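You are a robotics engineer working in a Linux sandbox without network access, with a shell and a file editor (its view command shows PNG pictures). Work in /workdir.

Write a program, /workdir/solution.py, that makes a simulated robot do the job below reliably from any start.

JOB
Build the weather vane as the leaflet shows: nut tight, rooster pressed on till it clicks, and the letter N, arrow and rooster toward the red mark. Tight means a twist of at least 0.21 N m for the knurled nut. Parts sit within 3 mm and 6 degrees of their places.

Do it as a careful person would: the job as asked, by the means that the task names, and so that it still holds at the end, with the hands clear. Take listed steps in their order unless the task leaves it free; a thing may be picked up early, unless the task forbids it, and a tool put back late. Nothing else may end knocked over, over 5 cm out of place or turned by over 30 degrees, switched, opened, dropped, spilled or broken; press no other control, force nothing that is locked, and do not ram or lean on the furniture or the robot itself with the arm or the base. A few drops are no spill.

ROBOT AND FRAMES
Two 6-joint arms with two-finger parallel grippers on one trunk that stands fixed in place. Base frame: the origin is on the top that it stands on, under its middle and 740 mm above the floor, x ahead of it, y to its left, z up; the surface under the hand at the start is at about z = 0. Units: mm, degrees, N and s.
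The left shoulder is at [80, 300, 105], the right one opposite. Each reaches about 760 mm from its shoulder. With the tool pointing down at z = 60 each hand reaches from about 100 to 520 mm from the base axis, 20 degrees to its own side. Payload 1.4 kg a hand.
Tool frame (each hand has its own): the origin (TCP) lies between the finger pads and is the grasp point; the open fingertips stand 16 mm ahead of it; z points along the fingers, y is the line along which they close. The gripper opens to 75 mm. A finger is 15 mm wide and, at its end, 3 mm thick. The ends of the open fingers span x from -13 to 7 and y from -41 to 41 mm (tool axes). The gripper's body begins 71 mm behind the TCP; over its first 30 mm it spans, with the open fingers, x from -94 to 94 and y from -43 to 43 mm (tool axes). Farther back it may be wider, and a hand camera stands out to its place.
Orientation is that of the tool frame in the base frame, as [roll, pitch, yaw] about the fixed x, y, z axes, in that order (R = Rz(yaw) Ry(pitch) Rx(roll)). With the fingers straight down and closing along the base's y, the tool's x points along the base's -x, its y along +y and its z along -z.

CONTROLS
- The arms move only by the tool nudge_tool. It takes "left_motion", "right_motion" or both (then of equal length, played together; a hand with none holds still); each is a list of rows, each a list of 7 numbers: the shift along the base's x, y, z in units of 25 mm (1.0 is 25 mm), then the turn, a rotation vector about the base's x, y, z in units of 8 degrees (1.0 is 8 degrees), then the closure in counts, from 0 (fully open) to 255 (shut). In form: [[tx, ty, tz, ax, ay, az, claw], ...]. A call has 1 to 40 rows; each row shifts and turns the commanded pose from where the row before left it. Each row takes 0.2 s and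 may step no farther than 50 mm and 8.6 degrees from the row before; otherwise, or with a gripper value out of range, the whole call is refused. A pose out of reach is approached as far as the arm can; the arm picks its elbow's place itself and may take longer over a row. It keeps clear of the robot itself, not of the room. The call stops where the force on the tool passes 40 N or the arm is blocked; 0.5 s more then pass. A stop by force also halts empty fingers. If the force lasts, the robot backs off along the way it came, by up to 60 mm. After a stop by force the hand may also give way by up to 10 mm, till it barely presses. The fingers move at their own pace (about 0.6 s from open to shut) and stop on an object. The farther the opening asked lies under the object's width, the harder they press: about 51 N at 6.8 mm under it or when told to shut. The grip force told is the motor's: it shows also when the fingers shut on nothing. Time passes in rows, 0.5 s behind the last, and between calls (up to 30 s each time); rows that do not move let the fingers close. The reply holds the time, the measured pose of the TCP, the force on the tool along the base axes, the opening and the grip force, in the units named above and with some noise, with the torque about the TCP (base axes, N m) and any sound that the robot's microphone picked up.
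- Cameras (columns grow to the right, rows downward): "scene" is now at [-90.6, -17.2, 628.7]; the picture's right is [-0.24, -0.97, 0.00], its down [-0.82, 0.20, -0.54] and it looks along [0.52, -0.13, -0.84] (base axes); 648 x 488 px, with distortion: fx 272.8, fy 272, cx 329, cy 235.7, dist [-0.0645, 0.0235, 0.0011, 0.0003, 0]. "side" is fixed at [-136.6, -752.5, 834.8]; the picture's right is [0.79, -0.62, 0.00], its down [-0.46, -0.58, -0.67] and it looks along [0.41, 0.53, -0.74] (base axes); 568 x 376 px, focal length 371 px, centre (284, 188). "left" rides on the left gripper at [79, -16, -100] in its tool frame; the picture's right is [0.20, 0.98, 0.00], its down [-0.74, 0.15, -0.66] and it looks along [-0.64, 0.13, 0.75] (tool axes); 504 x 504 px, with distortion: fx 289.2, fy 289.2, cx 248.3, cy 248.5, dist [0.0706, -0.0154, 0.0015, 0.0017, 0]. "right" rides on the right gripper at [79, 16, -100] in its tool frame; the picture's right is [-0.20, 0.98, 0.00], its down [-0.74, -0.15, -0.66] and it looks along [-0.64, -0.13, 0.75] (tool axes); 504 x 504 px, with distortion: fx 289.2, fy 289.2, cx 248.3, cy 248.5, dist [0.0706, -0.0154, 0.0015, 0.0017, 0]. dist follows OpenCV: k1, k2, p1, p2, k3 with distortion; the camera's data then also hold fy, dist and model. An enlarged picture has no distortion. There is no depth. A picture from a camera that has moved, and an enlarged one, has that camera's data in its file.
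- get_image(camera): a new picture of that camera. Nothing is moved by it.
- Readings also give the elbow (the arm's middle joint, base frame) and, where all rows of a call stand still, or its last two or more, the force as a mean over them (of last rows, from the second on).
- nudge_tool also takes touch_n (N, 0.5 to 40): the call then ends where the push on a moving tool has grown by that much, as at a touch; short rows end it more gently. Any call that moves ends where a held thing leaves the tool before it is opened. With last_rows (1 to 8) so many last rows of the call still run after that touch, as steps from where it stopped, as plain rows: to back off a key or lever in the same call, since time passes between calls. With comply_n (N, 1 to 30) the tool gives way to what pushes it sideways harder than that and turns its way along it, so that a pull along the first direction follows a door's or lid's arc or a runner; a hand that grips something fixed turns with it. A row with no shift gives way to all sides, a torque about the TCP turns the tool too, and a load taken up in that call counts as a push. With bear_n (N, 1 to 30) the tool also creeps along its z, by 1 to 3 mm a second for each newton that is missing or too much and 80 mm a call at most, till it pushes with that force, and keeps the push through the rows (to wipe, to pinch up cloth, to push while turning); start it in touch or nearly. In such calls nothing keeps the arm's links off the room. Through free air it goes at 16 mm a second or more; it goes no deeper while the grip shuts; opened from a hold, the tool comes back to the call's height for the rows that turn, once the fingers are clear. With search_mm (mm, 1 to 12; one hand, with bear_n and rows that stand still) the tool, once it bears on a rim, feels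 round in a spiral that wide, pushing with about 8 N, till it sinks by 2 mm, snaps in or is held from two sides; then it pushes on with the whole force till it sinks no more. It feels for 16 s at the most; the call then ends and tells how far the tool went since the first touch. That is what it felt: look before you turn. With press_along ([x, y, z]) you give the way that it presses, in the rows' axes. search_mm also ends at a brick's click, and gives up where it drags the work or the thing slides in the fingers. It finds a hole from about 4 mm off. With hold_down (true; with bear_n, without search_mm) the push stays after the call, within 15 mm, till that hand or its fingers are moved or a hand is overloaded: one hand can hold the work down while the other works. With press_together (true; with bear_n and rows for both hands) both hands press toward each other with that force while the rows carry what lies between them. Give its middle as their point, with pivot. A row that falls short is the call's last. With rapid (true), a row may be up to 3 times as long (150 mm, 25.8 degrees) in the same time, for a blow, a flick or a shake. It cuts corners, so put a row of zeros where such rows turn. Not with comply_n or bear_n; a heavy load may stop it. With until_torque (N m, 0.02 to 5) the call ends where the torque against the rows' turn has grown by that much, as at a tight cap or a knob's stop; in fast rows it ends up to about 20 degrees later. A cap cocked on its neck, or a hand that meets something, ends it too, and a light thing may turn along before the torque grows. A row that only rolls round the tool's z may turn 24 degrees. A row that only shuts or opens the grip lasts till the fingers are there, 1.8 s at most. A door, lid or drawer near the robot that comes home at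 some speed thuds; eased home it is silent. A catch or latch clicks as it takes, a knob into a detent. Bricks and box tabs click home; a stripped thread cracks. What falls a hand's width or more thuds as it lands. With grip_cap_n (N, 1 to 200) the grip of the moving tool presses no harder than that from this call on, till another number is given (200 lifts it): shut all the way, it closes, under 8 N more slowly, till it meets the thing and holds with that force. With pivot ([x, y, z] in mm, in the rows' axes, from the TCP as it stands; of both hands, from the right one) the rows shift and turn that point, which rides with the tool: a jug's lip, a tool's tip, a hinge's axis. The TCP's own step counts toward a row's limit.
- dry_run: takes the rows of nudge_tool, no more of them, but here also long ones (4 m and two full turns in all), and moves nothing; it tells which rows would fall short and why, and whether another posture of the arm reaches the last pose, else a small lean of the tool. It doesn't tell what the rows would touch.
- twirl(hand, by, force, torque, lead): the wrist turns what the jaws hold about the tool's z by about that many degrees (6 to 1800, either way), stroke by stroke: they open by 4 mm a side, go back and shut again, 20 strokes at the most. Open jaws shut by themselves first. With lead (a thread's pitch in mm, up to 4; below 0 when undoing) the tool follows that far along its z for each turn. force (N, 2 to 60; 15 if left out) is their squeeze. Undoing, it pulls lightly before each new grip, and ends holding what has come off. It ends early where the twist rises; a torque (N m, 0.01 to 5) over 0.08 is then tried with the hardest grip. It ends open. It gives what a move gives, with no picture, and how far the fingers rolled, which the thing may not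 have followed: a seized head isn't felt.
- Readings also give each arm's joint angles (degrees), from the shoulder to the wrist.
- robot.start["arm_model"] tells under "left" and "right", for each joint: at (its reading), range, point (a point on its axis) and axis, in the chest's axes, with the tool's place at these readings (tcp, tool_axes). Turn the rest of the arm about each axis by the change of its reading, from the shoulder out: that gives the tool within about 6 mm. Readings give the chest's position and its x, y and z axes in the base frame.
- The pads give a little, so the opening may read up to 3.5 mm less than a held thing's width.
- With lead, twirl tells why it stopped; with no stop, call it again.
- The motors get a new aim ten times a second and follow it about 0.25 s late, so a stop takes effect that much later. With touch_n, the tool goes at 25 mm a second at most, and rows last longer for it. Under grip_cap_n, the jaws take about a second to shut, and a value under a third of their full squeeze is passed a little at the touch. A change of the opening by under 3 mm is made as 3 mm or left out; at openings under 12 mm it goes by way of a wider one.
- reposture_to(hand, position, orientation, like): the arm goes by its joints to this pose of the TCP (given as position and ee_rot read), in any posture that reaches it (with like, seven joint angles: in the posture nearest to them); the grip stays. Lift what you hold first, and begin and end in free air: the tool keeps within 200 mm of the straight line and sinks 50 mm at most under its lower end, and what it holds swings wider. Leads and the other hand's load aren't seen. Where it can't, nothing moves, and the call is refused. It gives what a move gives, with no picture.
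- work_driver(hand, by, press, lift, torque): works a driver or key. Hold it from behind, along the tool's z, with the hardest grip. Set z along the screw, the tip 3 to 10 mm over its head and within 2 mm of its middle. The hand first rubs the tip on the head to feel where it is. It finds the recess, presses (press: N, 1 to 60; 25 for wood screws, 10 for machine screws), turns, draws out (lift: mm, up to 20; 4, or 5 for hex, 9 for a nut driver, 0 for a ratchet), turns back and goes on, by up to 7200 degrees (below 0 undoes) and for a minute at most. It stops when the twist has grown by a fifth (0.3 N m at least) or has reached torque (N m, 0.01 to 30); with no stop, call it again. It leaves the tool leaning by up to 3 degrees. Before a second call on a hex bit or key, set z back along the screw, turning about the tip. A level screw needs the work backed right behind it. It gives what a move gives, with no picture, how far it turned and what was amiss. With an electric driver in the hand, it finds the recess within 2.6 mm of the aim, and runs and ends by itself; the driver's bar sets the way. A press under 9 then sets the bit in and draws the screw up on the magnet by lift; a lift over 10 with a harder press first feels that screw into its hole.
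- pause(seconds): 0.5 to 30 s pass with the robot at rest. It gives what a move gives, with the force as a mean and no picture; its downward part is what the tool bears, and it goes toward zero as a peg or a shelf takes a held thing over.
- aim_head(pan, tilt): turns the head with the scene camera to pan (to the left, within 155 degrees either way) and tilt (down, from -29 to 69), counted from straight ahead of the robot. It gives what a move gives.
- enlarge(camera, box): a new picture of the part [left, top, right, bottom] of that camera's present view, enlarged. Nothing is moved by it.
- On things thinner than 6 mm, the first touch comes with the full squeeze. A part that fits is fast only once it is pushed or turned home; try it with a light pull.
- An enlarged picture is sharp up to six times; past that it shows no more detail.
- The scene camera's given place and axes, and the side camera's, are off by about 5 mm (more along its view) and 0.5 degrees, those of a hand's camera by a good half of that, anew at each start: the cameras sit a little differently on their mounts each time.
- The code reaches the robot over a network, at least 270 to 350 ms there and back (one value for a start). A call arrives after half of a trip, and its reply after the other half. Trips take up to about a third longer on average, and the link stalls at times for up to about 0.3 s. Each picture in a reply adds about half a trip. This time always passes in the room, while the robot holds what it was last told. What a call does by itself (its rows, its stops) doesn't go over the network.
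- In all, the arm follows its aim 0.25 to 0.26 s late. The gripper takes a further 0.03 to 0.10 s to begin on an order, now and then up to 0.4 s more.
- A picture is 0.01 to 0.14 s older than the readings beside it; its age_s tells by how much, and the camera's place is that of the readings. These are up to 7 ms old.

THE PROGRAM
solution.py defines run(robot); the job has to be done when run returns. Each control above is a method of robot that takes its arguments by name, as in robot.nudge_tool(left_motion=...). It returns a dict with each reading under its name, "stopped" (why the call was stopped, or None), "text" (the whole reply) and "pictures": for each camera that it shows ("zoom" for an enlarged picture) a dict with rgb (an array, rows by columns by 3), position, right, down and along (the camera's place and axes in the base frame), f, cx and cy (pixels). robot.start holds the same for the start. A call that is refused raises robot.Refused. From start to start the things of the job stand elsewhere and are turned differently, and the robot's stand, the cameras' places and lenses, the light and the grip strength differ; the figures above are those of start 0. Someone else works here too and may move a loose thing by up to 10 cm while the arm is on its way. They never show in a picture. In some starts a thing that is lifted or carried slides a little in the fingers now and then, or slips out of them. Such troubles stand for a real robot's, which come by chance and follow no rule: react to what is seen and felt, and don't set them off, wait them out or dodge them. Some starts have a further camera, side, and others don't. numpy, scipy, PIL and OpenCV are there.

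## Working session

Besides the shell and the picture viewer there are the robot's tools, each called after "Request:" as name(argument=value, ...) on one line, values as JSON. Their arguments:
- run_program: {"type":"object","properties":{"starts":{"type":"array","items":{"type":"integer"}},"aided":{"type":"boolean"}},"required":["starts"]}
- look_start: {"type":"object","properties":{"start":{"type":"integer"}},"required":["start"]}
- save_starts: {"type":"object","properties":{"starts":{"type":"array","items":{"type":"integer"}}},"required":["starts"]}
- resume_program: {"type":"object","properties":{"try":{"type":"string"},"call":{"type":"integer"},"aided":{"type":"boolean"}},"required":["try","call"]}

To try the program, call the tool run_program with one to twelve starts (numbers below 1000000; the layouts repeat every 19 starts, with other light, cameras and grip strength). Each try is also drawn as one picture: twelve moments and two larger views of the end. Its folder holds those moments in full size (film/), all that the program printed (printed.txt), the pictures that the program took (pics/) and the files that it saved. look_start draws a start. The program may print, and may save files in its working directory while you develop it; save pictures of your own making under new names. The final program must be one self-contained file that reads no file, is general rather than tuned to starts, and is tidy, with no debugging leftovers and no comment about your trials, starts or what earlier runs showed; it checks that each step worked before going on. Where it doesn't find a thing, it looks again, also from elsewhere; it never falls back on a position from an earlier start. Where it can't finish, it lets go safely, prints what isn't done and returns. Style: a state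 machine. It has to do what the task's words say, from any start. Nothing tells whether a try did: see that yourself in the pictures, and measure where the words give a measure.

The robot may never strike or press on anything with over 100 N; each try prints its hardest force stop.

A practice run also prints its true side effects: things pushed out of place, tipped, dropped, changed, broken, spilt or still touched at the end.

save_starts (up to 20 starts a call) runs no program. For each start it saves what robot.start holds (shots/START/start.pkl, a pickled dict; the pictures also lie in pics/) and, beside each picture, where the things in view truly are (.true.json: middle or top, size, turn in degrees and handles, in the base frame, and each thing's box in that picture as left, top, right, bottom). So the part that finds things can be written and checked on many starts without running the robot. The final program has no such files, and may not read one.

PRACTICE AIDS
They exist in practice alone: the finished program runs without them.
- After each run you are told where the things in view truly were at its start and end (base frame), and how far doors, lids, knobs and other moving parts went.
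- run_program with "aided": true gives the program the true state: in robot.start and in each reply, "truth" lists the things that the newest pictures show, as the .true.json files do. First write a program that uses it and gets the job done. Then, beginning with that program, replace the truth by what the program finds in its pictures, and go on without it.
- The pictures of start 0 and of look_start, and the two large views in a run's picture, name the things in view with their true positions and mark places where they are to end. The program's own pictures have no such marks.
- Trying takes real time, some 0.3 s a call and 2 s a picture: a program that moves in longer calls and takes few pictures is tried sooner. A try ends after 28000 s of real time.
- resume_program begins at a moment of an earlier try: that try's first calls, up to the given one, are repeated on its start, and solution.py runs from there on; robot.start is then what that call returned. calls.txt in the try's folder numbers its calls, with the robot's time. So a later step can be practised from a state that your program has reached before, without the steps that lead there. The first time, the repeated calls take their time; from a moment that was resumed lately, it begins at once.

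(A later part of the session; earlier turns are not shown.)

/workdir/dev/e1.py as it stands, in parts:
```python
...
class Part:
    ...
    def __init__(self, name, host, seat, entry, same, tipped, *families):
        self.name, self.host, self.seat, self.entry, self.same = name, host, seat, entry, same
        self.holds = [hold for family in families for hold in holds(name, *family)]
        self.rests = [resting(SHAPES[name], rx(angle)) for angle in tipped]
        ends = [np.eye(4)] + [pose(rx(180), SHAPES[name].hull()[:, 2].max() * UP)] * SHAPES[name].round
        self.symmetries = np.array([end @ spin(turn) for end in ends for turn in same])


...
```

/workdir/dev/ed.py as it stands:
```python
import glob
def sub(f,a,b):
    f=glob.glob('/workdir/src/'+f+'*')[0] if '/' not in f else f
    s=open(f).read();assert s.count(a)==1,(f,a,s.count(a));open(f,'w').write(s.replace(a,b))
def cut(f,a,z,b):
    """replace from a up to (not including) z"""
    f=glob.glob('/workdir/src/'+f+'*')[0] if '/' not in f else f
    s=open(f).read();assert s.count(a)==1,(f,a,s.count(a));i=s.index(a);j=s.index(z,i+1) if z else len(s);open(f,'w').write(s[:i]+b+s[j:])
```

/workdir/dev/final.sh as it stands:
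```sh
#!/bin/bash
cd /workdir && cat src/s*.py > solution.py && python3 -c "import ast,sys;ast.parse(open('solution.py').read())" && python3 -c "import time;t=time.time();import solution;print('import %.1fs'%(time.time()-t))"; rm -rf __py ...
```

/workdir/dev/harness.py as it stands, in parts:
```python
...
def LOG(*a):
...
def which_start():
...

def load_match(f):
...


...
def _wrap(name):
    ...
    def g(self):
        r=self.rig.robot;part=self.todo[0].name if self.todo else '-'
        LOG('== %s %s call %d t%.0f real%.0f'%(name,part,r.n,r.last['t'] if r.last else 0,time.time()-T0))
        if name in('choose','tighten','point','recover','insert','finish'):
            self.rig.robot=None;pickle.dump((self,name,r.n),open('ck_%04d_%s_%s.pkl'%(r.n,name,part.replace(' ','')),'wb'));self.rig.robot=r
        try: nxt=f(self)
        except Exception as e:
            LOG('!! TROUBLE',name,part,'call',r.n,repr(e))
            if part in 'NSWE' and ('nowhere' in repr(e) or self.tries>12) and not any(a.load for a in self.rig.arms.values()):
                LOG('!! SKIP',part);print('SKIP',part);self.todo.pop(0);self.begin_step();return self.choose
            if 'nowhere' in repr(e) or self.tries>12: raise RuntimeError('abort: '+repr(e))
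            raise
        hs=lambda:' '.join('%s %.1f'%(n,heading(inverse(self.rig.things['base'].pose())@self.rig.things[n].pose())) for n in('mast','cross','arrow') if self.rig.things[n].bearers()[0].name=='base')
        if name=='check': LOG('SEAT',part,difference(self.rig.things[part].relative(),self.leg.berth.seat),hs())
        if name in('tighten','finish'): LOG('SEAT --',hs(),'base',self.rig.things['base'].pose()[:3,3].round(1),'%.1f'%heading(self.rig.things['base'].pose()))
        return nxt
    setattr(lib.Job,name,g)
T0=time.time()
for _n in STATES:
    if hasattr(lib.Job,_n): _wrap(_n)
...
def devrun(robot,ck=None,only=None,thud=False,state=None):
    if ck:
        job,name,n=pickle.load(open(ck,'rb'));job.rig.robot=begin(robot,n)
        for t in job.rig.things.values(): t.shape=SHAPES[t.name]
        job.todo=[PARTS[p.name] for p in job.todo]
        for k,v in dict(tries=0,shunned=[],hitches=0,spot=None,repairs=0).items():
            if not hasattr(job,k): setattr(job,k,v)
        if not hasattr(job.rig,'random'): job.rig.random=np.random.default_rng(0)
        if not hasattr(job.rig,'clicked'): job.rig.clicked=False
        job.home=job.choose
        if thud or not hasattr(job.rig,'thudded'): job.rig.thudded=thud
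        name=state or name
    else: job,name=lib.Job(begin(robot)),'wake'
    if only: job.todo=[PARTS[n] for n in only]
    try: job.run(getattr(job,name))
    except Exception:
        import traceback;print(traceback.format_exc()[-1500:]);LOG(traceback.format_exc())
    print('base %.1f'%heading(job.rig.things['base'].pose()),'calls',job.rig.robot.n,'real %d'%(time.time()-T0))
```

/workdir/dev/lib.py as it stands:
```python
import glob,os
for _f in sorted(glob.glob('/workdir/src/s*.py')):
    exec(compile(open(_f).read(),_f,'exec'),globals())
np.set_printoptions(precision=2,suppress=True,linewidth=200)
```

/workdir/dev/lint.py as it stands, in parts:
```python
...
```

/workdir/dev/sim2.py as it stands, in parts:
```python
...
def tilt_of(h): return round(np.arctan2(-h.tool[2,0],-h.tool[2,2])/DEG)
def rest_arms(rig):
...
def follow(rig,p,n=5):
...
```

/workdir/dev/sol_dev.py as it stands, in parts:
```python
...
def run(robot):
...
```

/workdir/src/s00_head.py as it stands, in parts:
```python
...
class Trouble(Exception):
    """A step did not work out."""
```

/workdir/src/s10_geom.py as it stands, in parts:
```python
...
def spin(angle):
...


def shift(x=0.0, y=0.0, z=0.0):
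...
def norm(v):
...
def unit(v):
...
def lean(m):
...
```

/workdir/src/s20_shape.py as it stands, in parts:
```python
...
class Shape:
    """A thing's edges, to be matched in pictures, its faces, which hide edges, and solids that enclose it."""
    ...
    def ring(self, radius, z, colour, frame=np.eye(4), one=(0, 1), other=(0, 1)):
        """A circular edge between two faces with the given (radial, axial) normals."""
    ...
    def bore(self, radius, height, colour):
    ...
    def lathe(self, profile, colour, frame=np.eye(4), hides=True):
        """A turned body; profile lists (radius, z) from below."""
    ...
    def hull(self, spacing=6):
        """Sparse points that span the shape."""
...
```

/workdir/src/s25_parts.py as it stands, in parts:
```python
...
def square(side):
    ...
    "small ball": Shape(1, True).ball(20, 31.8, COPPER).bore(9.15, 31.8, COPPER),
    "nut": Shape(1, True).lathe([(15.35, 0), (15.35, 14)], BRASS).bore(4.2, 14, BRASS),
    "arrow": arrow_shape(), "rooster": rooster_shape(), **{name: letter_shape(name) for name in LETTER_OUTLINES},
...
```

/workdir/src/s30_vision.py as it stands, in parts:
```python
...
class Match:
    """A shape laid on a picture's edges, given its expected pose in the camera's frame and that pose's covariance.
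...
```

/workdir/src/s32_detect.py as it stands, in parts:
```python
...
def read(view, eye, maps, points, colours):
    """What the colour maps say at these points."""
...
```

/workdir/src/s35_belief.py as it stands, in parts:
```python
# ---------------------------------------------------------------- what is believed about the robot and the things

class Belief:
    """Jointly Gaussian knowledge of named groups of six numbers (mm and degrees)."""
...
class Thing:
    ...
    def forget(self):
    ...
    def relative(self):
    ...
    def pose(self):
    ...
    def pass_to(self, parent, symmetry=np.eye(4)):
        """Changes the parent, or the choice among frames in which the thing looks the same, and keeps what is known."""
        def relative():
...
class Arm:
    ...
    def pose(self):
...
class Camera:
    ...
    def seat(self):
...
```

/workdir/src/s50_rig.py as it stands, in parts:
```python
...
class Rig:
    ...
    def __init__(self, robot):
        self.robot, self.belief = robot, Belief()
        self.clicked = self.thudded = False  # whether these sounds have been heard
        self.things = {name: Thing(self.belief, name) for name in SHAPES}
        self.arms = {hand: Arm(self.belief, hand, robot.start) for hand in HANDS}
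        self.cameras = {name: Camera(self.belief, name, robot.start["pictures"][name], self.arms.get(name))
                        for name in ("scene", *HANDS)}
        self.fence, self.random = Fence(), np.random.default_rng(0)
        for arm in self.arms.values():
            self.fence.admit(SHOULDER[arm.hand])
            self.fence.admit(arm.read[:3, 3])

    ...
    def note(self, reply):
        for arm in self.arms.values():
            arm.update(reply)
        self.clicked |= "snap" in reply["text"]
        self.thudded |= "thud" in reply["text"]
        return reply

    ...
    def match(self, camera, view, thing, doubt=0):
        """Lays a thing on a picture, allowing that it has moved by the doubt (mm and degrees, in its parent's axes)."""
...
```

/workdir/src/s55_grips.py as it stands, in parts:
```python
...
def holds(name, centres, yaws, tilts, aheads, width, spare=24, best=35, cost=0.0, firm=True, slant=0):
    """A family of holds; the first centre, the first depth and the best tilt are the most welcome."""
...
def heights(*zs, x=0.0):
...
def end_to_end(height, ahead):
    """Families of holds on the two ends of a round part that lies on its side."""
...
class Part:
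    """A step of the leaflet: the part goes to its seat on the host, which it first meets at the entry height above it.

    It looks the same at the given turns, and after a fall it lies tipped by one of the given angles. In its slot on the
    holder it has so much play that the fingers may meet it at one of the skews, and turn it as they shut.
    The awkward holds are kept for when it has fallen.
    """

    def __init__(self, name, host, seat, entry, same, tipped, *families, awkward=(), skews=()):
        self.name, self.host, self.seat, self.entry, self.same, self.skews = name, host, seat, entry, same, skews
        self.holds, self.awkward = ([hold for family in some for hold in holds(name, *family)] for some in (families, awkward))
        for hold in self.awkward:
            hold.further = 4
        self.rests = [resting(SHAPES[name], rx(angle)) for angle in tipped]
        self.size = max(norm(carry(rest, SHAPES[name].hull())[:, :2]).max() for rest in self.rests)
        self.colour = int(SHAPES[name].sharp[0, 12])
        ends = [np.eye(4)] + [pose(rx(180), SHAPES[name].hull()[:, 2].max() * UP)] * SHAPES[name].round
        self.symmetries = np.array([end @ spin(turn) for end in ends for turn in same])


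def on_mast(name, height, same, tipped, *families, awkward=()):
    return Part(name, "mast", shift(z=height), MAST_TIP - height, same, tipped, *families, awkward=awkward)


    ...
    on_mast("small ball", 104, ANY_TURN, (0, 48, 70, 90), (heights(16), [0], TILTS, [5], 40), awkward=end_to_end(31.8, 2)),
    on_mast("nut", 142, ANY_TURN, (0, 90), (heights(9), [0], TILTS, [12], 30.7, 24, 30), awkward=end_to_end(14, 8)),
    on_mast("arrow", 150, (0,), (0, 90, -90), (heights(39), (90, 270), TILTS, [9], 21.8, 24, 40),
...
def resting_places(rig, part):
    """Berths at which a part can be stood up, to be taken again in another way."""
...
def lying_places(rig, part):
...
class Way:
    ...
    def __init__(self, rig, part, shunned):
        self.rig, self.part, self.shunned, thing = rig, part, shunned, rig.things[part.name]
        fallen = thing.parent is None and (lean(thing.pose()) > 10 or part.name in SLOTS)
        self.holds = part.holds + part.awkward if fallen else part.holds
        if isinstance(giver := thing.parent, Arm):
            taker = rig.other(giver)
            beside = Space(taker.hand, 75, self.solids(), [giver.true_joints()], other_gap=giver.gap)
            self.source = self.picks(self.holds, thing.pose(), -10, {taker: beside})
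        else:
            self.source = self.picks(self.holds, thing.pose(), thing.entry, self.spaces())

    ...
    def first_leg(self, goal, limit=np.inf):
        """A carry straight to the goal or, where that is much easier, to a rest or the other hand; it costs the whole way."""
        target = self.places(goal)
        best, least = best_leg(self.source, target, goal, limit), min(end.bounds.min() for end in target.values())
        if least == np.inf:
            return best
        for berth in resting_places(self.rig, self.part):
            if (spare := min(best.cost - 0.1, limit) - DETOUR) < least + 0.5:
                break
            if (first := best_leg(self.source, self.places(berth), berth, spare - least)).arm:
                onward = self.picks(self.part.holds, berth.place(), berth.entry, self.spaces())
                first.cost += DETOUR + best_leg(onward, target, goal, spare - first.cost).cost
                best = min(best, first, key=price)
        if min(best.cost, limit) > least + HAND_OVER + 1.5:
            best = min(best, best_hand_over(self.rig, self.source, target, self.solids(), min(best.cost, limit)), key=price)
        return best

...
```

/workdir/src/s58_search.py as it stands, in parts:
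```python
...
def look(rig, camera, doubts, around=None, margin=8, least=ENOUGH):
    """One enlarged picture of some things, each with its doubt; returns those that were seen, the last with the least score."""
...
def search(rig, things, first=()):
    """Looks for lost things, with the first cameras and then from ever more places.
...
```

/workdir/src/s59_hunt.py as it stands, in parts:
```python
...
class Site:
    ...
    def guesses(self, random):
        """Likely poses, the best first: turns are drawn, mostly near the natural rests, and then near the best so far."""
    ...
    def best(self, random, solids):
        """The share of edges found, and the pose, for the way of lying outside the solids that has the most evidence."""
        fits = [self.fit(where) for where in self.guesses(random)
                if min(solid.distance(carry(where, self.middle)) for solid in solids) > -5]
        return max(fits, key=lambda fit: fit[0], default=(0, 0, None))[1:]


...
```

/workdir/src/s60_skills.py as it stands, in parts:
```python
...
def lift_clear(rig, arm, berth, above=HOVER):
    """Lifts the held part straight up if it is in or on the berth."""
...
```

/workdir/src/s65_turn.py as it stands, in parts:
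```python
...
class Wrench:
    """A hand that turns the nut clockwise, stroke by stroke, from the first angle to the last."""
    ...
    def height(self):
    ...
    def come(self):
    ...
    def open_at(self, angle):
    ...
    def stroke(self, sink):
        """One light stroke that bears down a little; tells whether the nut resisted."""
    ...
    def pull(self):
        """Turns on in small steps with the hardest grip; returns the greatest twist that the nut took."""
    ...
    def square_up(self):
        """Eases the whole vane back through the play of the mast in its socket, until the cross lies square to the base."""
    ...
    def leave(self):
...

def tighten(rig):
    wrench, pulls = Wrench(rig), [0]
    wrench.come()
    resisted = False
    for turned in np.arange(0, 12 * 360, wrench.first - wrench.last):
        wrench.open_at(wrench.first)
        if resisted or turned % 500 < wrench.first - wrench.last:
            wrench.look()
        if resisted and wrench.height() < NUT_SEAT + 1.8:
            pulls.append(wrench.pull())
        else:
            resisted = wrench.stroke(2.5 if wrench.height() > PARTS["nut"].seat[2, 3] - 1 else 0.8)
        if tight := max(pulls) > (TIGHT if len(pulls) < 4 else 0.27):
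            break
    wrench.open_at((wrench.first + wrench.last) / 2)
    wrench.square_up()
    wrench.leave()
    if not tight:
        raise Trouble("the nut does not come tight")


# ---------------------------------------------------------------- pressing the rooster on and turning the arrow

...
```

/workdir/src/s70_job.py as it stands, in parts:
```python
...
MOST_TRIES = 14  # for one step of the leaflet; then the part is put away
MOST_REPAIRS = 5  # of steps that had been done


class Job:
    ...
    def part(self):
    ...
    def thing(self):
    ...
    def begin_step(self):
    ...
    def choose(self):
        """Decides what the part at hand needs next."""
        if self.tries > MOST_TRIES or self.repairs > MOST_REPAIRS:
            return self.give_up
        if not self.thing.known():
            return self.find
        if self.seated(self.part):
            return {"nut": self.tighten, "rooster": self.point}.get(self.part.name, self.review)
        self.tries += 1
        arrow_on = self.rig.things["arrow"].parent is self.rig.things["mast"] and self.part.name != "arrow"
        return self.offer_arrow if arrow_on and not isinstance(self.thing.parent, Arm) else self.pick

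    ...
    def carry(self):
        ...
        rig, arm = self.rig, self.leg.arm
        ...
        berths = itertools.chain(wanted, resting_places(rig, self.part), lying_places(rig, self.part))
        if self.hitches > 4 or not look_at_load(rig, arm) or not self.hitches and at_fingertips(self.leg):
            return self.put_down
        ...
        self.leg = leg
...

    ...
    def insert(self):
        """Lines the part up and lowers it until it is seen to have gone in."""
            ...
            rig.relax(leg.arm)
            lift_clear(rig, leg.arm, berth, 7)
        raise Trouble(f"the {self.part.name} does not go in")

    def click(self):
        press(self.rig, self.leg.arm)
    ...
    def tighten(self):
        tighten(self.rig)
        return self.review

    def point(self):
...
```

View /workdir/v/a.png

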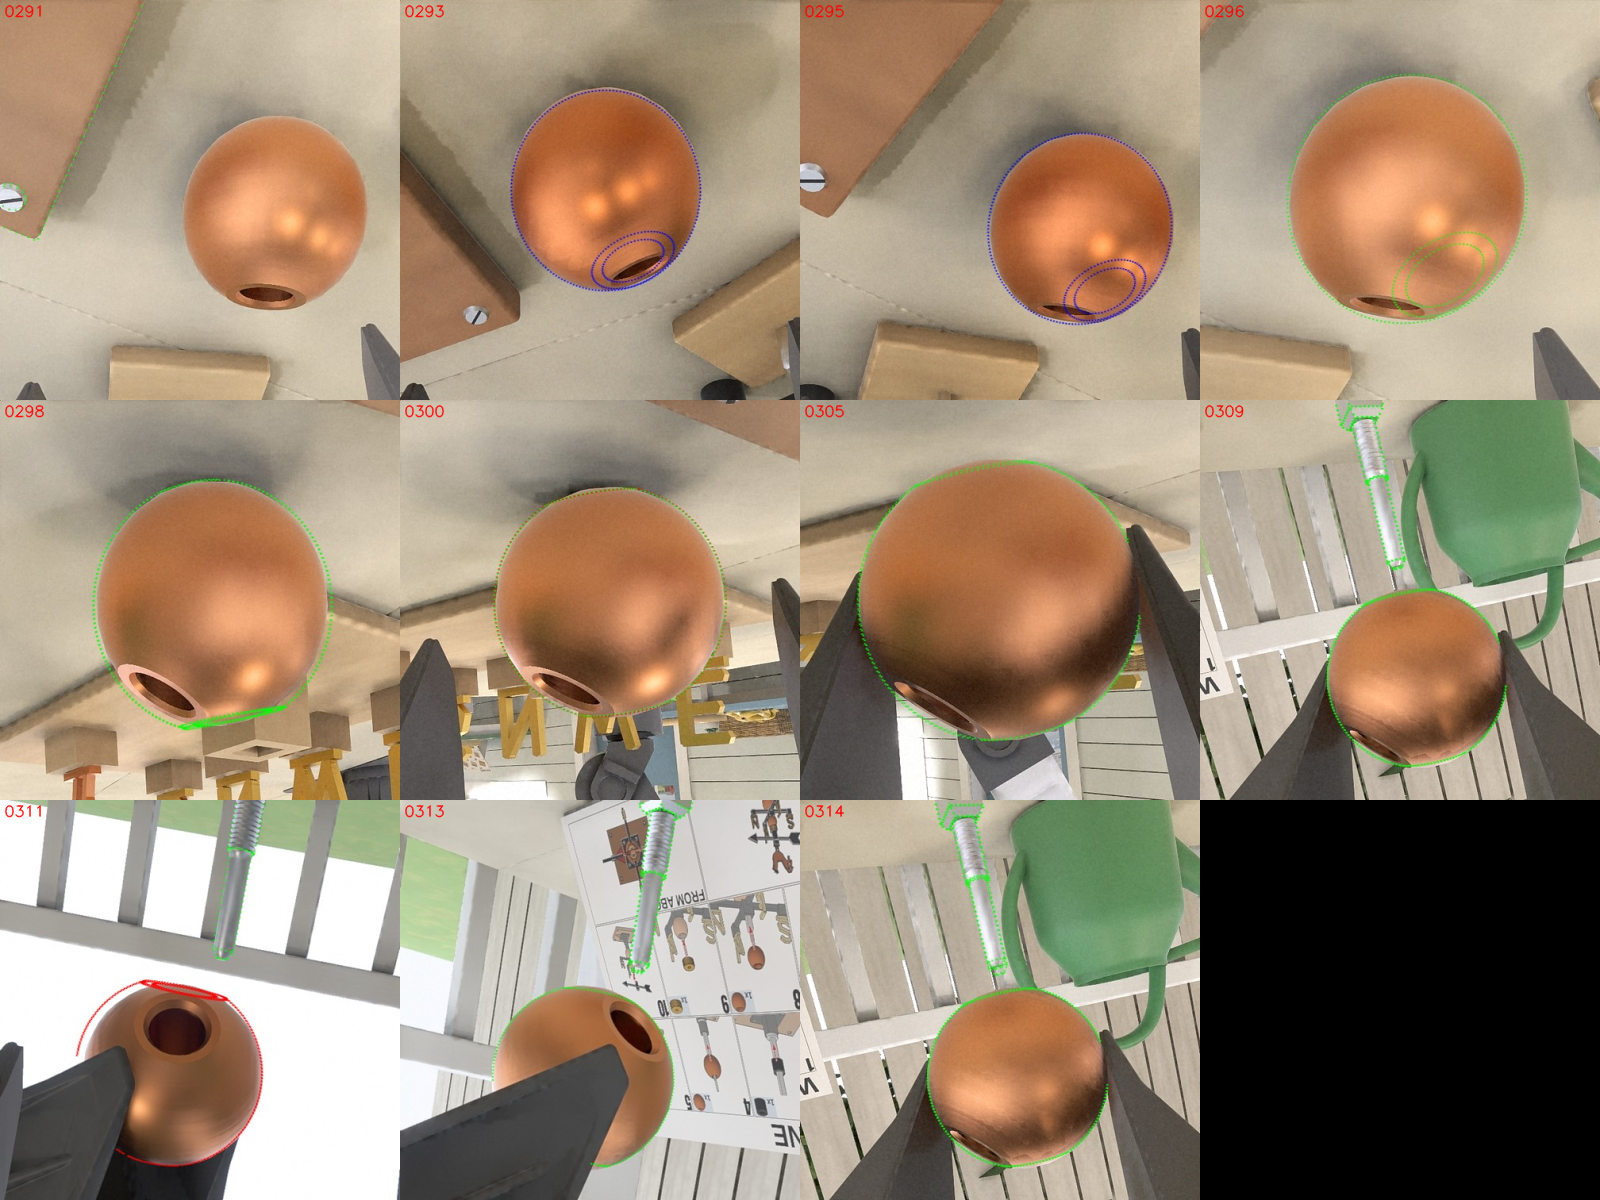

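```bash
cd /workdir && sed -n 135,239p src/s20_shape.py; sed -n '/^class Match/,$p' src/s30_vision.py
```

```text
    def ring(self, radius, z, colour, frame=np.eye(4), one=(0, 1), other=(0, 1)):
        """A circular edge between two faces with the given (radial, axial) normals."""
        out = rz(360 * self._fractions(2 * np.pi * radius)[:, 0])[..., 0]
        self._sharp(frame, colour, out * radius + z * UP, np.cross(UP, out),
                    out * one[0] + UP * one[1], out * other[0] + UP * other[1])
        return self

    def bore(self, radius, height, colour):
        return self.ring(radius, 0, colour, one=(0, -1), other=(0, -1)).ring(radius, height, colour)

    def lathe(self, profile, colour, frame=np.eye(4), hides=True):
        """A turned body; profile lists (radius, z) from below."""
        profile = np.array([(0, profile[0][1]), *profile, (0, profile[-1][1])], float)
        normals = unit(np.diff(profile, axis=0)[:, ::-1] * (1, -1))
        for k in range(1, len(profile) - 1):
            if normals[k - 1] @ normals[k] < 0.85 and profile[k, 0] > 1:
                self.ring(*profile[k], colour, frame, normals[k - 1], normals[k])
        for a, b, normal in zip(profile, profile[1:], normals):
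            if normal[0] > 0.05:
                r, z = (a + (b - a) * self._fractions(norm(b - a))).T
                rest = np.tile([*normal, colour], (len(r), 1))
                rows = np.c_[carry(frame, z[:, None] * UP), np.tile(frame[:3, 2], (len(r), 1)), r, rest]
                self.smooth = np.vstack([self.smooth, rows])
        return self._turned_faces(profile, frame) if hides else self

    def _turned_faces(self, profile, frame):
        self.solids.append(post(2 * profile[:, 0].max(), profile[0, 1], profile[-1, 1]).at(frame))
        spokes = rz(np.linspace(0, 360, 13))[..., 0]
        grid = spokes * profile[:, None, :1] + UP * profile[:, None, 1:]
        a, b, c, d = grid[:-1, :-1], grid[:-1, 1:], grid[1:, 1:], grid[1:, :-1]
        faces = np.vstack([np.stack(corners, 2).reshape(-1, 3, 3) for corners in ((a, b, c), (a, c, d))])
        self.faces = np.vstack([self.faces, carry(frame, faces)])
        return self

    def ball(self, radius, height, colour):
        """A sphere with flat top and bottom."""
        self.sphere = radius, height / 2, colour
        angles = np.linspace(-1, 1, 6) * np.arcsin(height / 2 / radius)
        normals = np.c_[np.cos(angles), np.sin(angles)]
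        profile = normals * radius + (0, height / 2)
        self.ring(*profile[0], colour, one=normals[0], other=(0, -1)).ring(*profile[-1], colour, one=normals[-1])
        return self._turned_faces(np.vstack([(0, 0), profile, (0, height)]), np.eye(4))

    def add(self, other, frame):
        self._sharp(frame, other.sharp[:, 12], *(other.sharp[:, k:k + 3] for k in (0, 3, 6, 9)))
        smooth = np.c_[carry(frame, other.smooth[:, :3]), other.smooth[:, 3:6] @ frame[:3, :3].T, other.smooth[:, 6:]]
        self.smooth = np.vstack([self.smooth, smooth])
        self.faces = np.vstack([self.faces, carry(frame, other.faces)])
        self.solids += [solid.at(frame) for solid in other.solids]
        return self

    def hull(self, spacing=6):
        """Sparse points that span the shape."""
        points = self.sharp[:, :3]
        if self.sphere:
            points = np.vstack([points, self.faces.reshape(-1, 3)])
        points = np.vstack([points, self.smooth[:, :3]])
        return points[np.unique(np.round(points / spacing), axis=0, return_index=True)[1]]

    def outline_from(self, eye):
        """Edge points that face the eye, the normals of their planes of sight, colours, and which lie on the outline."""
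        point, tangent, one, other = (self.sharp[:, k:k + 3] for k in (0, 3, 6, 9))
        sight = unit(eye - point)
        facing = np.c_[dot(one, sight), dot(other, sight)]
        keep = facing.max(1) > 0.02
        normal = unit(np.cross(tangent, sight))
        normal *= np.where(dot(normal, one + other) < 0, -1, 1)[:, None]
        found = [(point[keep], normal[keep], self.sharp[keep, 12], facing.min(1)[keep] <= 0.02)]
        centre, axis = self.smooth[:, :3], self.smooth[:, 3:6]
        radius, radial, axial, colour = self.smooth[:, 6:].T
        height = dot(eye - centre, axis)
        across = eye - centre - height[:, None] * axis
        cosine = (radial * radius - axial * height) / (radial * norm(across) + 1e-9)
        keep = np.abs(cosine) < 1
        for sign in (1, -1):
            sine = sign * np.sqrt(np.maximum(1 - cosine ** 2, 0))
            out = unit(across) * cosine[:, None] + np.cross(axis, unit(across)) * sine[:, None]
            found.append(((centre + out * radius[:, None])[keep], (out * radial[:, None] + axis * axial[:, None])[keep],
                          colour[keep], np.ones(keep.sum(), bool)))
        if self.sphere:
            radius, middle, colour = self.sphere
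            sight, cosine = unit(eye - middle * UP), min(radius / norm(eye - middle * UP), 1)
            circle = rz(360 * self._fractions(2 * np.pi * radius)[:, 0])[..., 0][:, :2] @ np.linalg.svd(sight[None])[2][1:]
            normal = sight * cosine + circle * np.sqrt(1 - cosine ** 2)
            normal = normal[np.abs(normal[:, 2]) * radius < middle]
            found.append((normal * radius + middle * UP, normal, np.full(len(normal), colour), np.ones(len(normal), bool)))
        return [np.concatenate(column) for column in zip(*found)]


def hidden(points, faces, slack=0.8):
    """Which points lie behind a face; both are given in a camera's frame."""
    if not len(points) or not len(faces):
        return np.zeros(len(points), bool)
    spots = points[:, :2] / points[:, 2:]
    beside = ((faces[..., :2] < spots.min(0) * faces[..., 2:]).all(1) | (faces[..., :2] > spots.max(0) * faces[..., 2:]).all(1))
    faces = faces[~beside.any(1) & (faces[..., 2].min(1) < points[:, 2].max())]
    normals = np.cross(faces[:, 1] - faces[:, 0], faces[:, 2] - faces[:, 0])
    offsets = dot(normals, faces[:, 0])
    faces, normals, offsets = (a[offsets < -1e-6] for a in (faces, normals, offsets))
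    inside = points @ normals.T * (1 - slack / norm(points))[:, None] < offsets
    for k in range(3):
        inside &= points @ np.cross(faces[:, k - 1], faces[:, k]).T <= 0
    return inside.any(1)


class Match:
    """A shape laid on a picture's edges, given its expected pose in the camera's frame and that pose's covariance.

    The result is the pose, the share of edges found, and what the picture tells (information and pull) about it.
    """

    def __init__(self, view, shape, expected, covariance, faces, worth=25):
        self.view, self.shape, self.expected, self.covariance, self.faces = view, shape, expected, covariance, faces
        self.worth, self.prior = worth, np.linalg.inv(covariance)
        self.pose, self.found, self.count = expected, 0.0, 0
        self.information, self.pull = np.zeros((6, 6)), np.zeros(6)
        edges = Edges(view, shape, expected, faces)
        self.unhidden = edges.unhidden
        if len(edges.points) < 10:
            return
        results = [self.refine(*start) for start in self.starts(edges)]
        most = max(result[3] for result in results)
        best = max(results, key=lambda result: result[0] * min(result[3] / (0.85 * most + 1), 1))
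        _, self.pose, self.found, self.count, self.information, self.pull = best

    def credit(self):
        """The share of edges found, less something for a pose that is far from the expected one."""
        off = difference(self.pose, self.expected)
        return self.found - np.clip(0.006 * (off @ self.prior @ off - 16), 0, 0.25)

    def plain(self):
        """Whether so many edges fit so well that it cannot be chance."""
        return self.count > 100 and self.found > 0.68

    def distance(self, covariance):
        """By how many standard deviations what was seen differs from the expected pose, were this its covariance."""
        drive = self.pull + self.information @ difference(self.pose, self.expected)
        step = np.linalg.solve(self.information + np.linalg.inv(covariance), drive)
        free = np.linalg.solve(self.information + self.prior, drive)
        return float(np.sqrt(max(drive @ (free - step) + free @ self.prior @ free, 0)))

    def starts(self, edges):
        """Poses to begin from, each with the search distance that it needs."""
        arms = carry(self.expected, edges.points) - self.expected[:3, 3]
        middle = arms.mean(0)
        sight = unit(middle + self.expected[:3, 3])
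        across = np.linalg.svd(sight[None])[2][1:]
        motion = np.c_[across, np.cross(middle, across) * DEG]
        spread = motion @ self.covariance @ motion.T
        gain = self.covariance @ motion.T @ np.linalg.inv(spread + 0.1 * np.eye(2))
        rest = self.covariance - gain @ motion @ self.covariance
        depth = np.sqrt(sight @ rest[:3, :3] @ sight)
        size = np.percentile(norm(arms - middle), 90)
        values, axes = np.linalg.eigh(rest[3:, 3:])
        sway = 0 if self.shape.round and abs(axes[:, 2] @ self.expected[:3, 2]) > 0.9 else np.sqrt(values[2]) * DEG * size
        reach = 3 * np.sqrt(np.linalg.eigvalsh(spread)[1])
        zoom = depth * size / norm(self.expected[:3, 3])
        if max(reach, 3 * sway) < 2.5:
            return [(self.expected, 2.5)]
        turn, dolly = rest[:, 3:] @ axes[:, 2] / np.sqrt(values[2]), rest[:, :3] @ sight / depth
        trials, pace = [], max(2, size / 25)
        for shares in itertools.product(deviations(sway / pace, 12), deviations(zoom / pace, 3)):
            guess = moved(self.expected, np.c_[turn, dolly] @ shares)
            pixels, score = best_shift(self.view, Edges(self.view, self.shape, guess, self.faces, 200),
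                                       min(max(reach, 2) * edges.scale, 200))
            pixel = self.view.project(middle + self.expected[:3, 3])
            step = (self.view.ray(pixel + pixels) - self.view.ray(pixel)) * (middle + self.expected[:3, 3])[2]
            trials.append((score * (1 - 0.01 * np.dot(shares, shares)), moved(guess, gain @ across @ step)))
        trials.sort(key=lambda trial: -trial[0])
        reach = float(np.clip(2 + 2 * zoom + min(sway, 1.5), 2.5, 8))
        return [(where, reach) for _, where in trials[:2] + [(0, self.expected)]]

    def refine(self, where, reach):
        found, total, drive = 0.0, np.zeros((6, 6)), np.zeros(6)
        for reach in (reach, (reach + 1) / 2, 1.2):
            edges = Edges(self.view, self.shape, where, self.faces)
            if len(edges.points) < 10:
                return -1.0, where, 0.0, 0, total, drive
            pixels = float(np.clip(reach * edges.scale, 3, 40))
            edges.search(pixels)
            for share in (0.6, 0.45, 0.45, 0.3, 0.3, 0.2, 0.2):
                miss, weight, slope = edges.pull(where, max(pixels * share, 0.8))
                weight = weight * min(1, self.worth / (weight.sum() + 1e-9)) / np.hypot(0.4, 0.12 * edges.scale) ** 2
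                total, drive = slope.T @ (slope * weight[:, None]), slope.T @ (weight * miss)
                # Blur and glare make a thing look stouter or slimmer all round, which says nothing about its distance.
                link, stout = slope.T @ (weight * edges.outer), weight @ edges.outer + np.hypot(0.4, 0.1 * edges.scale) ** -2
                total, drive = total - np.outer(link, link) / stout, drive - link * ((weight * miss) @ edges.outer) / stout
                step = np.linalg.solve(total + self.prior, drive + self.prior @ difference(self.expected, where))
                where, drive = moved(where, step), drive - total @ step
            found = edges.support(where)
        off = difference(where, self.expected)
        return found - 0.003 * off @ self.prior @ off, where, found, len(edges.points), total, drive
```

```bash
cd /workdir && python3 - <<'EOF'
import glob,re,collections
c=collections.Counter();st=[]
for f in sorted(glob.glob('runs/0[45]*_start*/log.txt')):
    L=open(f).read().split('\n');cur=None;n=0;k=0
    for l in L:
        if l.startswith('=='):
            if cur and cur[0]=='insert' and ('ball' in cur[1] or 'sleeve' in cur[1]): c[cur[1],n,l.split()[1]]+=1
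            if cur and cur[0]=='tighten': st.append(k)
            m=re.match(r'== (\w+) (.*) call',l);cur=m.groups() if m else None;n=0;k=0
        n+='touch_n' in l
        if 'until_torque' in l: k+=abs(float(re.search(r'd\[(.*?)\]',l).group(1).split()[5]))
print(sorted(c.items()));print(sorted(round(k/360,1) for k in st))
EOF
```

```text
[(('large ball', 0, 'recover'), 2), (('large ball', 1, 'recover'), 1), (('large ball', 1, 'release'), 88), (('large ball', 2, 'release'), 1), (('large ball', 4, 'release'), 1), (('large ball', 5, 'release'), 1), (('large ball', 6, 'recover'), 4), (('sleeve', 1, 'release'), 85), (('sleeve', 2, 'release'), 4), (('sleeve', 3, 'release'), 1), (('sleeve', 4, 'release'), 1), (('small ball', 1, 'release'), 88)]
[0.3, 6.1, 6.1, 6.1, 6.1, 6.1, 6.1, 6.1, 6.1, 6.1, 6.1, 6.1, 6.1, 6.1, 6.1, 6.1, 6.1, 6.1, 6.1, 6.1, 6.1, 6.1, 6.1, 6.1, 6.1, 6.1, 6.1, 6.1, 6.1, 6.1, 6.1, 6.1, 6.1, 6.1, 6.1, 6.1, 6.1, 6.1, 6.1, 6.1, 6.1, 6.1, 6.1, 6.1, 6.1, 6.1, 6.1, 6.1, 6.1, 6.1, 6.1, 6.1, 6.1, 6.1, 6.1, 6.1, 6.1, 6.1, 6.1, 6.1, 6.1, 6.1, 6.1, 6.1, 6.1, 6.1, 6.1, 6.1, 6.1, 6.1, 6.1, 6.1, 6.1, 6.1, 6.1, 6.4, 6.4, 6.4, 6.4, 6.4, 6.4, 6.4, 6.4, 6.4, 6.4, 12.2, 12.2, 12.2, 12.2, 12.2, 12.2, 12.2, 12.2, 12.2, 12.2]
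```

```bash
cd /workdir && cat > /tmp/t.py <<'EOF'
import sys,glob,random;sys.path.insert(0,'/workdir/dev')
from harness import *
S=Shape(1,True).lathe([(15.35,0),(15.35,14)],BRASS).ring(5.3,0,BRASS,one=(0,-1),other=(0,-1)).ring(4.2,14,BRASS)
F=pose(rx(180),14*UP)
def one(f):
    d=load_match(f);P=d['pose']
    if d['found']<0.55: return
    up=P[:3,2]@unit(-P[:3,3])
    cov=np.diag(np.square([.7,.7,1.5,1.5,1.5,1.5]))
    a,b=(Match(d['view'],S,W,cov,d['faces']) for W in (P,P@F))
    return (a.found-.5)*a.count-(b.found-.5)*b.count,up,norm(P[:3,3])
print('upside down:')
for f in sorted(glob.glob('/workdir/runs/053_start182/m/*_nut.pkl'))[:26]:
    r=one(f)
    if r: print(f[-12:-8],np.round(r,1),end=' ')
print('\nupright:')
fs=[f for f in glob.glob('/workdir/runs/05[23]_start*/m/*_nut.pkl') if '182' not in f.split('/')[3]];random.seed(0);random.shuffle(fs)
R=np.array([r for r in map(one,fs[:250]) if r])
for lo,hi in((-1,0.2),(0.2,0.4),(0.4,0.7),(0.7,1.1)):
    k=(R[:,1]>lo)&(R[:,1]<hi)
    if k.any(): print(lo,hi,k.sum(),np.percentile(R[k,0],[0,5,25,50,75,100]).round(1))
EOF
time python3 /tmp/t.py
```

```text
upside down:
0118 [  5.    0.9 273.5] 1219 [ 30.5   1.  217.8] 1221 [  0.    1.  172.5] 1227 [ 32.9   1.  151.7] 1239 [ -8.4   0.7 247.5] 1241 [ -8.8   0.6 209.4] 1243 [ -7.8   0.5 168. ] 1248 [ -7.9   0.5 146.1] 1251 [ -9.8   0.5 146. ] 1253 [ -0.    0.4 276.6] 1254 [-12.3   0.5 146.6] 1257 [  0.    0.4 278.6] 1258 [-10.3   0.5 148. ] 
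upright:
-1 0.2 66 [-16.4  -4.6  -0.7   0.    1.4  23. ]
0.2 0.4 93 [-6.3 -3.  -0.   1.5  3.5 11.6]
0.4 0.7 68 [-7.7 -1.3  1.6  6.6  8.9 15.3]
0.7 1.1 17 [ -1.3   1.1   6.6  10.   12.  103.6]
real	0m33.863s
user	0m31.122s
sys	0m2.512s
```

```bash
cd /workdir && cp -r src src_bak12 && cat > /tmp/e.py <<'EOF'
import sys;sys.path.insert(0,'/workdir/dev')
from ed import *
sub('s20','''    def bore(self, radius, height, colour):
        return self.ring(radius, 0, colour, one=(0, -1), other=(0, -1)).ring(radius, height, colour)
''','''    def bore(self, radius, height, colour, chamfer=0):
        """The rims of a hole right through, which may be chamfered at its lower end."""
        return self.ring(radius + chamfer, 0, colour, one=(0, -1), other=(0, -1)).ring(radius, height, colour)
''')
sub('s25','.bore(4.2, 14, BRASS)','.bore(4.2, 14, BRASS, 1.1)')
sub('s55','''    The awkward holds are kept for when it has fallen.
    """

    def __init__(self, name, host, seat, entry, same, tipped, *families, awkward=(), skews=()):''',
'''    The awkward holds are kept for when it has fallen. A round part goes on with either end first, unless it is one-way.
    """

    def __init__(self, name, host, seat, entry, same, tipped, *families, awkward=(), skews=(), one_way=False):''')
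sub('s55','''        ends = [np.eye(4)] + [pose(rx(180), SHAPES[name].hull()[:, 2].max() * UP)] * SHAPES[name].round
        self.symmetries = np.array([end @ spin(turn) for end in ends for turn in same])
''','''        self.ends = [np.eye(4)] + [pose(rx(180), SHAPES[name].hull()[:, 2].max() * UP)] * SHAPES[name].round
        self.symmetries = np.array([end @ spin(turn) for end in self.ends[:1 if one_way else 2] for turn in same])
''')
sub('s55','''def on_mast(name, height, same, tipped, *families, awkward=()):
    return Part(name, "mast", shift(z=height), MAST_TIP - height, same, tipped, *families, awkward=awkward)''',
'''def on_mast(name, height, same, tipped, *families, **more):
    return Part(name, "mast", shift(z=height), MAST_TIP - height, same, tipped, *families, **more)''')
sub('s55','''    on_mast("nut", 142, ANY_TURN, (0, 90), (heights(9), [0], TILTS, [12], 30.7, 24, 30), awkward=end_to_end(14, 8)),''',
'''    on_mast("nut", 142, ANY_TURN, (0, 90, 180), (heights(9), [0], TILTS, [12], 30.7, 24, 30),
            (heights(5), [270], range(122, 167, 4), [12], 30.7, 20, 142, 0, False), awkward=end_to_end(14, 8), one_way=True),''')
sub('s59','''        fits = [self.fit(where) for where in self.guesses(random)
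''','''        fits = [self.fit(where @ end) for where in self.guesses(random) for end in self.part.ends
''')
cut('s65','def tighten(rig):','\n\n# ------------------------------------------------------------'+'---- pressing','''def tighten(rig):
    """Screws the nut down; tells whether it came tight, and whether it turned without ever being held by the thread."""
    wrench, pulls = Wrench(rig), [0]
    wrench.come()
    resisted, stops = False, 0
    for turned in np.arange(0, 10 * 360, wrench.first - wrench.last):
        wrench.open_at(wrench.first)
        if resisted or turned % 500 < wrench.first - wrench.last:
            wrench.look()
        if resisted and wrench.height() < NUT_SEAT + 1.8:
            pulls.append(wrench.pull())
            resisted = pulls[-1] > 0.15
        else:
            resisted = wrench.stroke(2.5 if wrench.height() > PARTS["nut"].seat[2, 3] - 1 else 0.8)
        stops += resisted
        if tight := max(pulls) > (TIGHT if len(pulls) < 4 else 0.27):
            break
    wrench.open_at((wrench.first + wrench.last) / 2)
    wrench.square_up()
    wrench.leave()
    return tight, stops < 3
''')
sub('s70','''        tighten(self.rig)
        return self.review
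''','''        """The nut takes the thread only with its chamfered end first, so one that runs free is taken off and turned over."""
        tight, free = tighten(self.rig)
        if tight:
            return self.review
        if free:
            self.thing.pass_to(self.thing.parent, self.part.ends[1])
        self.begin_step()
        self.repairs += 2
        raise Trouble("the nut does not come tight")
''')
sub('s70','''            lift_clear(rig, leg.arm, berth, 7)
        raise''','''            lift_clear(rig, leg.arm, berth, 7)
        if self.thing.shape.sphere:
            self.hitches = MOST_HITCHES  # its bore is not where it seemed to be
        raise''')
sub('s70','if self.hitches > 4 or','if self.hitches > MOST_HITCHES or')
sub('s70','''MOST_REPAIRS = 5  # of steps that had been done
''','''MOST_HITCHES = 4  # with one hold; then the part is put down
MOST_REPAIRS = 5  # of steps that had been done
MOST_TIME = 4500  # s
''')
sub('s70','if self.tries > MOST_TRIES or self.repairs > MOST_REPAIRS:','if self.tries > MOST_TRIES or self.repairs > MOST_REPAIRS or self.rig.time > MOST_TIME:')
sub('s50','self.robot, self.belief = robot, Belief()','self.robot, self.belief, self.time = robot, Belief(), 0')
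sub('s50','''        self.clicked |= "snap"''','''        self.time = reply["t"]
        self.clicked |= "snap"''')
sub('/workdir/dev/harness.py',"        try: nxt=f(self)\n","        if time.time()-T0>LIMIT[0]: raise RuntimeError('abort: real time')\n        try: nxt=f(self)\n")
sub('/workdir/dev/harness.py',"T0=time.time()\n","T0=time.time();LIMIT=[4500]\n")
sub('/workdir/dev/harness.py',"        job.home=job.choose\n","        job.home=job.choose;job.rig.time=getattr(job.rig,'time',0)\n")
EOF
python3 /tmp/e.py && dev/final.sh && python3 dev/lint.py
cat > /tmp/t.py <<'EOF'
import sys,glob;sys.path.insert(0,'/workdir/dev')
from harness import *
from multiprocessing import Pool
def load(f):
    job,name,n=pickle.load(open(f,'rb'))
    for t in job.rig.things.values(): t.shape=SHAPES[t.name]
    rest_arms(job.rig);return job.rig
def one(run):
    p=PARTS['nut'];out=run[-12:]
    for pat,case in (('ck_*tighten_nut*','mast'),('ck_*choose_nut*','table')):
        f=sorted(glob.glob(run+'/'+pat))
        if not f: continue
        rig=load(f[0]);th=rig.things['nut']
        if case=='mast': th.put(th.parent,shift(z=135.7),ON_TABLE/8,40.3)
        th.pass_to(th.parent,p.ends[1]);t0=time.time()
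        out+=' | %s %s %.0fs'%(case,follow(rig,p),time.time()-t0)
    return out
runs=sorted(glob.glob('/workdir/runs/053_start*'))+sorted(glob.glob('/workdir/runs/052_start17[4-9]'))+['/workdir/runs/052_start180','/workdir/runs/052_start181']
with Pool(6) as P:
    for r in P.imap(one,runs): print(r,flush=True)
EOF
nproc; timeout 500 python3 /tmp/t.py; tail -5 dev/sim2.py
```

```text
import 0.9s
undefined set() unused set() lines 3094 long 0
2
053_start164 | mast L134/2.0_L90/1.5 47s | table R158/4.8~L38/1.4 11s
053_start182 | mast R146/5.7~L30/3.2>R30/0.1 49s | table [r16 [  -0. -110.]][r16 [-104.  -60.]][r16 [118.  21.]][r16 [  -0. -120.]]R162/5.3~LOOP 247s
053_start183 | mast L138/2.0_L82/1.0 50s | table R162/4.8~L34/1.3 11s
053_start184 | mast NONE 47s | table R162/5.7~L62/2.1 10s
053_start185 | mast L138/2.6_L82/0.9 43s | table R150/4.6~L34/1.3 11s
053_start186 | mast R138/3.5_L70/1.4 45s | table L150/4.3~R38/1.1 13s
053_start187 | mast L138/3.1_L82/0.9 45s | table R162/4.8~L34/1.0 9s
053_start188 | mast R130/3.3_L82/1.4 50s | table R166/5.7~L82/2.8 14s
053_start189 | mast NONE 53s | table R166/4.7~L34/3.1>R34/0.2 37s
053_start190 | mast L130/2.7_R58/0.6 44s | table R166/4.7~L34/3.1>R34/0.1 34s
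053_start191 | mast R146/5.9~L30/3.4>R34/0.1 39s | table R154/5.1~L34/3.2>R34/0.1 38s
053_start192 | mast NONE 47s | table R146/4.5~L38/2.5 21s
052_start174 | mast R142/3.2_L138/1.6_L138/1.6_L138/1.6_L138/1.6_LOOP 190s | table R146/4.6~L30/3.3>R34/0.1 18s
052_start175 | mast R134/3.7_L82/1.1 54s | table R150/5.6~L34/3.3>R38/0.2 37s
052_start176 | mast NONE 54s | table R146/4.6~L30/3.2>R30/0.2 49s
052_start177 | mast NONE 53s | table R150/4.6~L14/3.0>R34/0.1 36s
052_start178 | mast NONE 47s | table R150/4.3~L34/1.2 11s
052_start179 | mast R126/3.7_R74/1.5 44s | table R166/4.3~L50/2.3 20s
052_start180 | mast R130/3.1_R74/1.4 39s | table R150/4.4~L50/1.6 18s
052_start181 | mast R126/4.1_L126/0.4_L82/1.5 71s | table R154/4.9~L46/1.4 2s
        rig=offline(s);o=[];t0=time.time()
        for p in PARTS.values():
            if not only or p.name in only: o.append(p.name[:3]+':'+follow(rig,p))
            rig.things[p.name].put(rig.things[p.host],p.seat,ON_TABLE)
        print(s,' '.join(o),'%.1fs'%(time.time()-t0),flush=True)
```

```bash
cd /workdir && cat > /tmp/e.py <<'EOF'
import sys;sys.path.insert(0,'/workdir/dev')
from ed import *
sub('s55','''        self.name, self.host, self.seat, self.entry, self.same, self.skews = name, host, seat, entry, same, skews
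''','''        self.name, self.host, self.seat, self.entry, self.same = name, host, seat, entry, same
        self.skews, self.one_way = skews, one_way
''')
sub('s55','''        self.holds = part.holds + part.awkward if fallen else part.holds
''','''        self.holds = part.holds + part.awkward if fallen else part.holds
        self.stopovers = lying_places if part.one_way and lean(thing.pose()) > 135 else resting_places
''')
sub('s55','''        for berth in resting_places(self.rig, self.part):
            if (spare''','''        for berth in self.stopovers(self.rig, self.part):
            if (spare''')
EOF
python3 /tmp/e.py
cat > /tmp/t2.py <<'EOF'
exec(open('/tmp/t.py').read().split('def one')[0])
p=PARTS['nut']
for run in ('053_start184','053_start189','052_start177'):
    rig=load(sorted(glob.glob('/workdir/runs/'+run+'/ck_*tighten_nut*'))[0]);th=rig.things['nut']
    th.put(th.parent,shift(z=135.7),ON_TABLE/8,40.3);th.pass_to(th.parent,p.ends[1])
    w=Way(rig,p,[])
    for a,e in w.source.items():
        print(run,a.hand,'room-ok',[tilt_of(h) for k,h in enumerate(e.holds) if e.bounds[k]<np.inf],'clear',[(tilt_of(h),round(e.best(k)[0],1)) for k,h in enumerate(e.holds) if e.best(k)[0]<np.inf])
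    print(sorted({tuple(b.seat[:2,3]) for b in lying_places(rig,p)}),th.pose()[:3,3].round())
print([(tilt_of(h),round(h.tightness,2)) for h in p.holds[-12:]])
EOF
timeout 200 python3 /tmp/t2.py
```

```text
053_start184 right room-ok [104, 118, -76, -90, -104, 122, 126] clear [(-104, np.float64(0.4))]
053_start184 left room-ok [-76, -90, -104] clear [(-104, np.float64(0.3))]
[(np.float64(220.0), np.float64(-250.0)), (np.float64(220.0), np.float64(-200.0)), (np.float64(220.0), np.float64(-150.0)), (np.float64(220.0), np.float64(-100.0)), (np.float64(220.0), np.float64(-50.0)), (np.float64(220.0), np.float64(0.0)), (np.float64(270.0), np.float64(-250.0)), (np.float64(270.0), np.float64(-100.0)), (np.float64(270.0), np.float64(-50.0)), (np.float64(270.0), np.float64(0.0))] [393. -92. 205.]
053_start189 right room-ok [-90, -104] clear [(-104, np.float64(0.4))]
053_start189 left room-ok [-76, -90, -104] clear [(-104, np.float64(0.3))]
[(np.float64(220.0), np.float64(-300.0)), (np.float64(220.0), np.float64(-250.0)), (np.float64(220.0), np.float64(-200.0)), (np.float64(220.0), np.float64(-150.0)), (np.float64(220.0), np.float64(-100.0)), (np.float64(370.0), np.float64(-50.0)), (np.float64(420.0), np.float64(-50.0)), (np.float64(420.0), np.float64(0.0))] [ 392. -198.  206.]
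052_start177 right room-ok [118, -90, -104] clear [(-104, np.float64(0.4))]
052_start177 left room-ok [-76, -90, -104] clear [(-104, np.float64(0.3))]
[(np.float64(220.0), np.float64(-300.0)), (np.float64(220.0), np.float64(-250.0)), (np.float64(220.0), np.float64(-200.0)), (np.float64(220.0), np.float64(-150.0)), (np.float64(420.0), np.float64(-50.0)), (np.float64(470.0), np.float64(-50.0)), (np.float64(520.0), np.float64(-50.0)), (np.float64(570.0), np.float64(-150.0))] [ 391. -199.  206.]
[(122, 0), (126, 0), (130, 0), (134, 0), (138, 0), (142, 0), (146, 0), (150, 0), (154, 0), (158, 0), (162, 0), (166, 0)]
```

```bash
cd /workdir && cat > /tmp/e.py <<'EOF'
import sys;sys.path.insert(0,'/workdir/dev')
from ed import *
sub('s55','''            (heights(5), [270], range(122, 167, 4), [12], 30.7, 20, 142, 0, False), awkward=end_to_end(14, 8), one_way=True),''',
'''            (heights(5), [90], range(-166, -103, 4), [12], 30.7, 20, 125, 0, False),
            (heights(5), [270], range(122, 167, 4), [12], 30.7, 20, 142, 0, False), awkward=end_to_end(14, 8), one_way=True),''')
EOF
python3 /tmp/e.py; sed -i 's/^runs=.*/runs=["\/workdir\/runs\/"+r for r in "053_start184 053_start189 052_start177 053_start182 052_start174 053_start192 052_start176 052_start178 053_start191 053_start164".split()]/; s/Pool(6)/Pool(2)/' /tmp/t.py; timeout 400 python3 /tmp/t.py
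```

```text
053_start184 | mast R-118/2.9_R58/0.6 9s | table R-154/4.8~L70/1.1 7s
053_start189 | mast R-122/2.8_R58/0.6 9s | table R-166/5.3~L62/1.0 5s
052_start177 | mast R-122/2.8_R58/0.6 9s | table R-154/5.0~L74/1.2 8s
053_start182 | mast R-114/3.3_R58/0.8 18s | table R-166/7.0~L70/1.2 5s
052_start174 | mast R-122/2.7_R58/0.5 8s | table R-154/5.1~L74/1.6 7s
053_start192 | mast R-122/2.8_R58/0.6 11s | table R-154/4.8~L70/1.5 4s
052_start176 | mast R-122/4.3_R74/1.5 9s | table R146/4.6~L30/3.2>R30/0.2 13s
052_start178 | mast R-114/3.2_R62/0.7 8s | table R150/4.3~L34/1.2 5s
053_start191 | mast R-122/3.8_R82/1.6 7s | table R154/5.1~L34/3.2>R34/0.1 10s
053_start164 | mast R-118/3.0_R58/0.7 9s | table R158/4.8~L38/1.4 7s
```

```bash
cd /workdir && dev/final.sh && python3 dev/lint.py && cp solution.py v/solution_054.py && cat > solution.py <<'EOF'
import sys;sys.path.insert(0,'/workdir/dev')
from harness import *
J=lib.Job;_choose,_insert,_check=J.choose,J.insert,J.check
V=lambda:which_start()%3
def choose(self):
    if self.part.name=='nut' and not getattr(self,'faked',0):
        self.faked=1;self.thing.pass_to(None,self.part.ends[1]);LOG('TEST fake flip',V())
    return _choose(self)
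def insert(self):
    if self.part.name=='nut' and V()==2 and not getattr(self,'dumped',0):
        self.dumped=1;LOG('TEST put down');return self.put_down
    return _insert(self)
def check(self):
    v=_check(self)
    if self.part.name=='nut' and V()==1 and self.thing.parent is None and not getattr(self,'forgot',0):
        self.forgot=1;LOG('TEST forget',self.thing.pose()[:3,3].round(1),self.thing.pose()[:3,2].round(2));self.thing.forget()
    return v
def tighten(rig):
    h=rig.things['nut'].relative()[2,3];LOG('TEST height',h);print('nut height %.1f'%h)
    if h>139: return True,False
    w=lib.Wrench(rig);w.come();w.leave();return False,True
J.choose,J.insert,J.check,lib.tighten=choose,insert,check,tighten
LIMIT[0]=2700
def run(robot):
    devrun(robot,only=['mast','nut'] if V()==2 else ['mast','sleeve','large ball','cross','small ball','nut'])
EOF
```

```text
import 0.9s
undefined set() unused set() lines 3097 long 0
```

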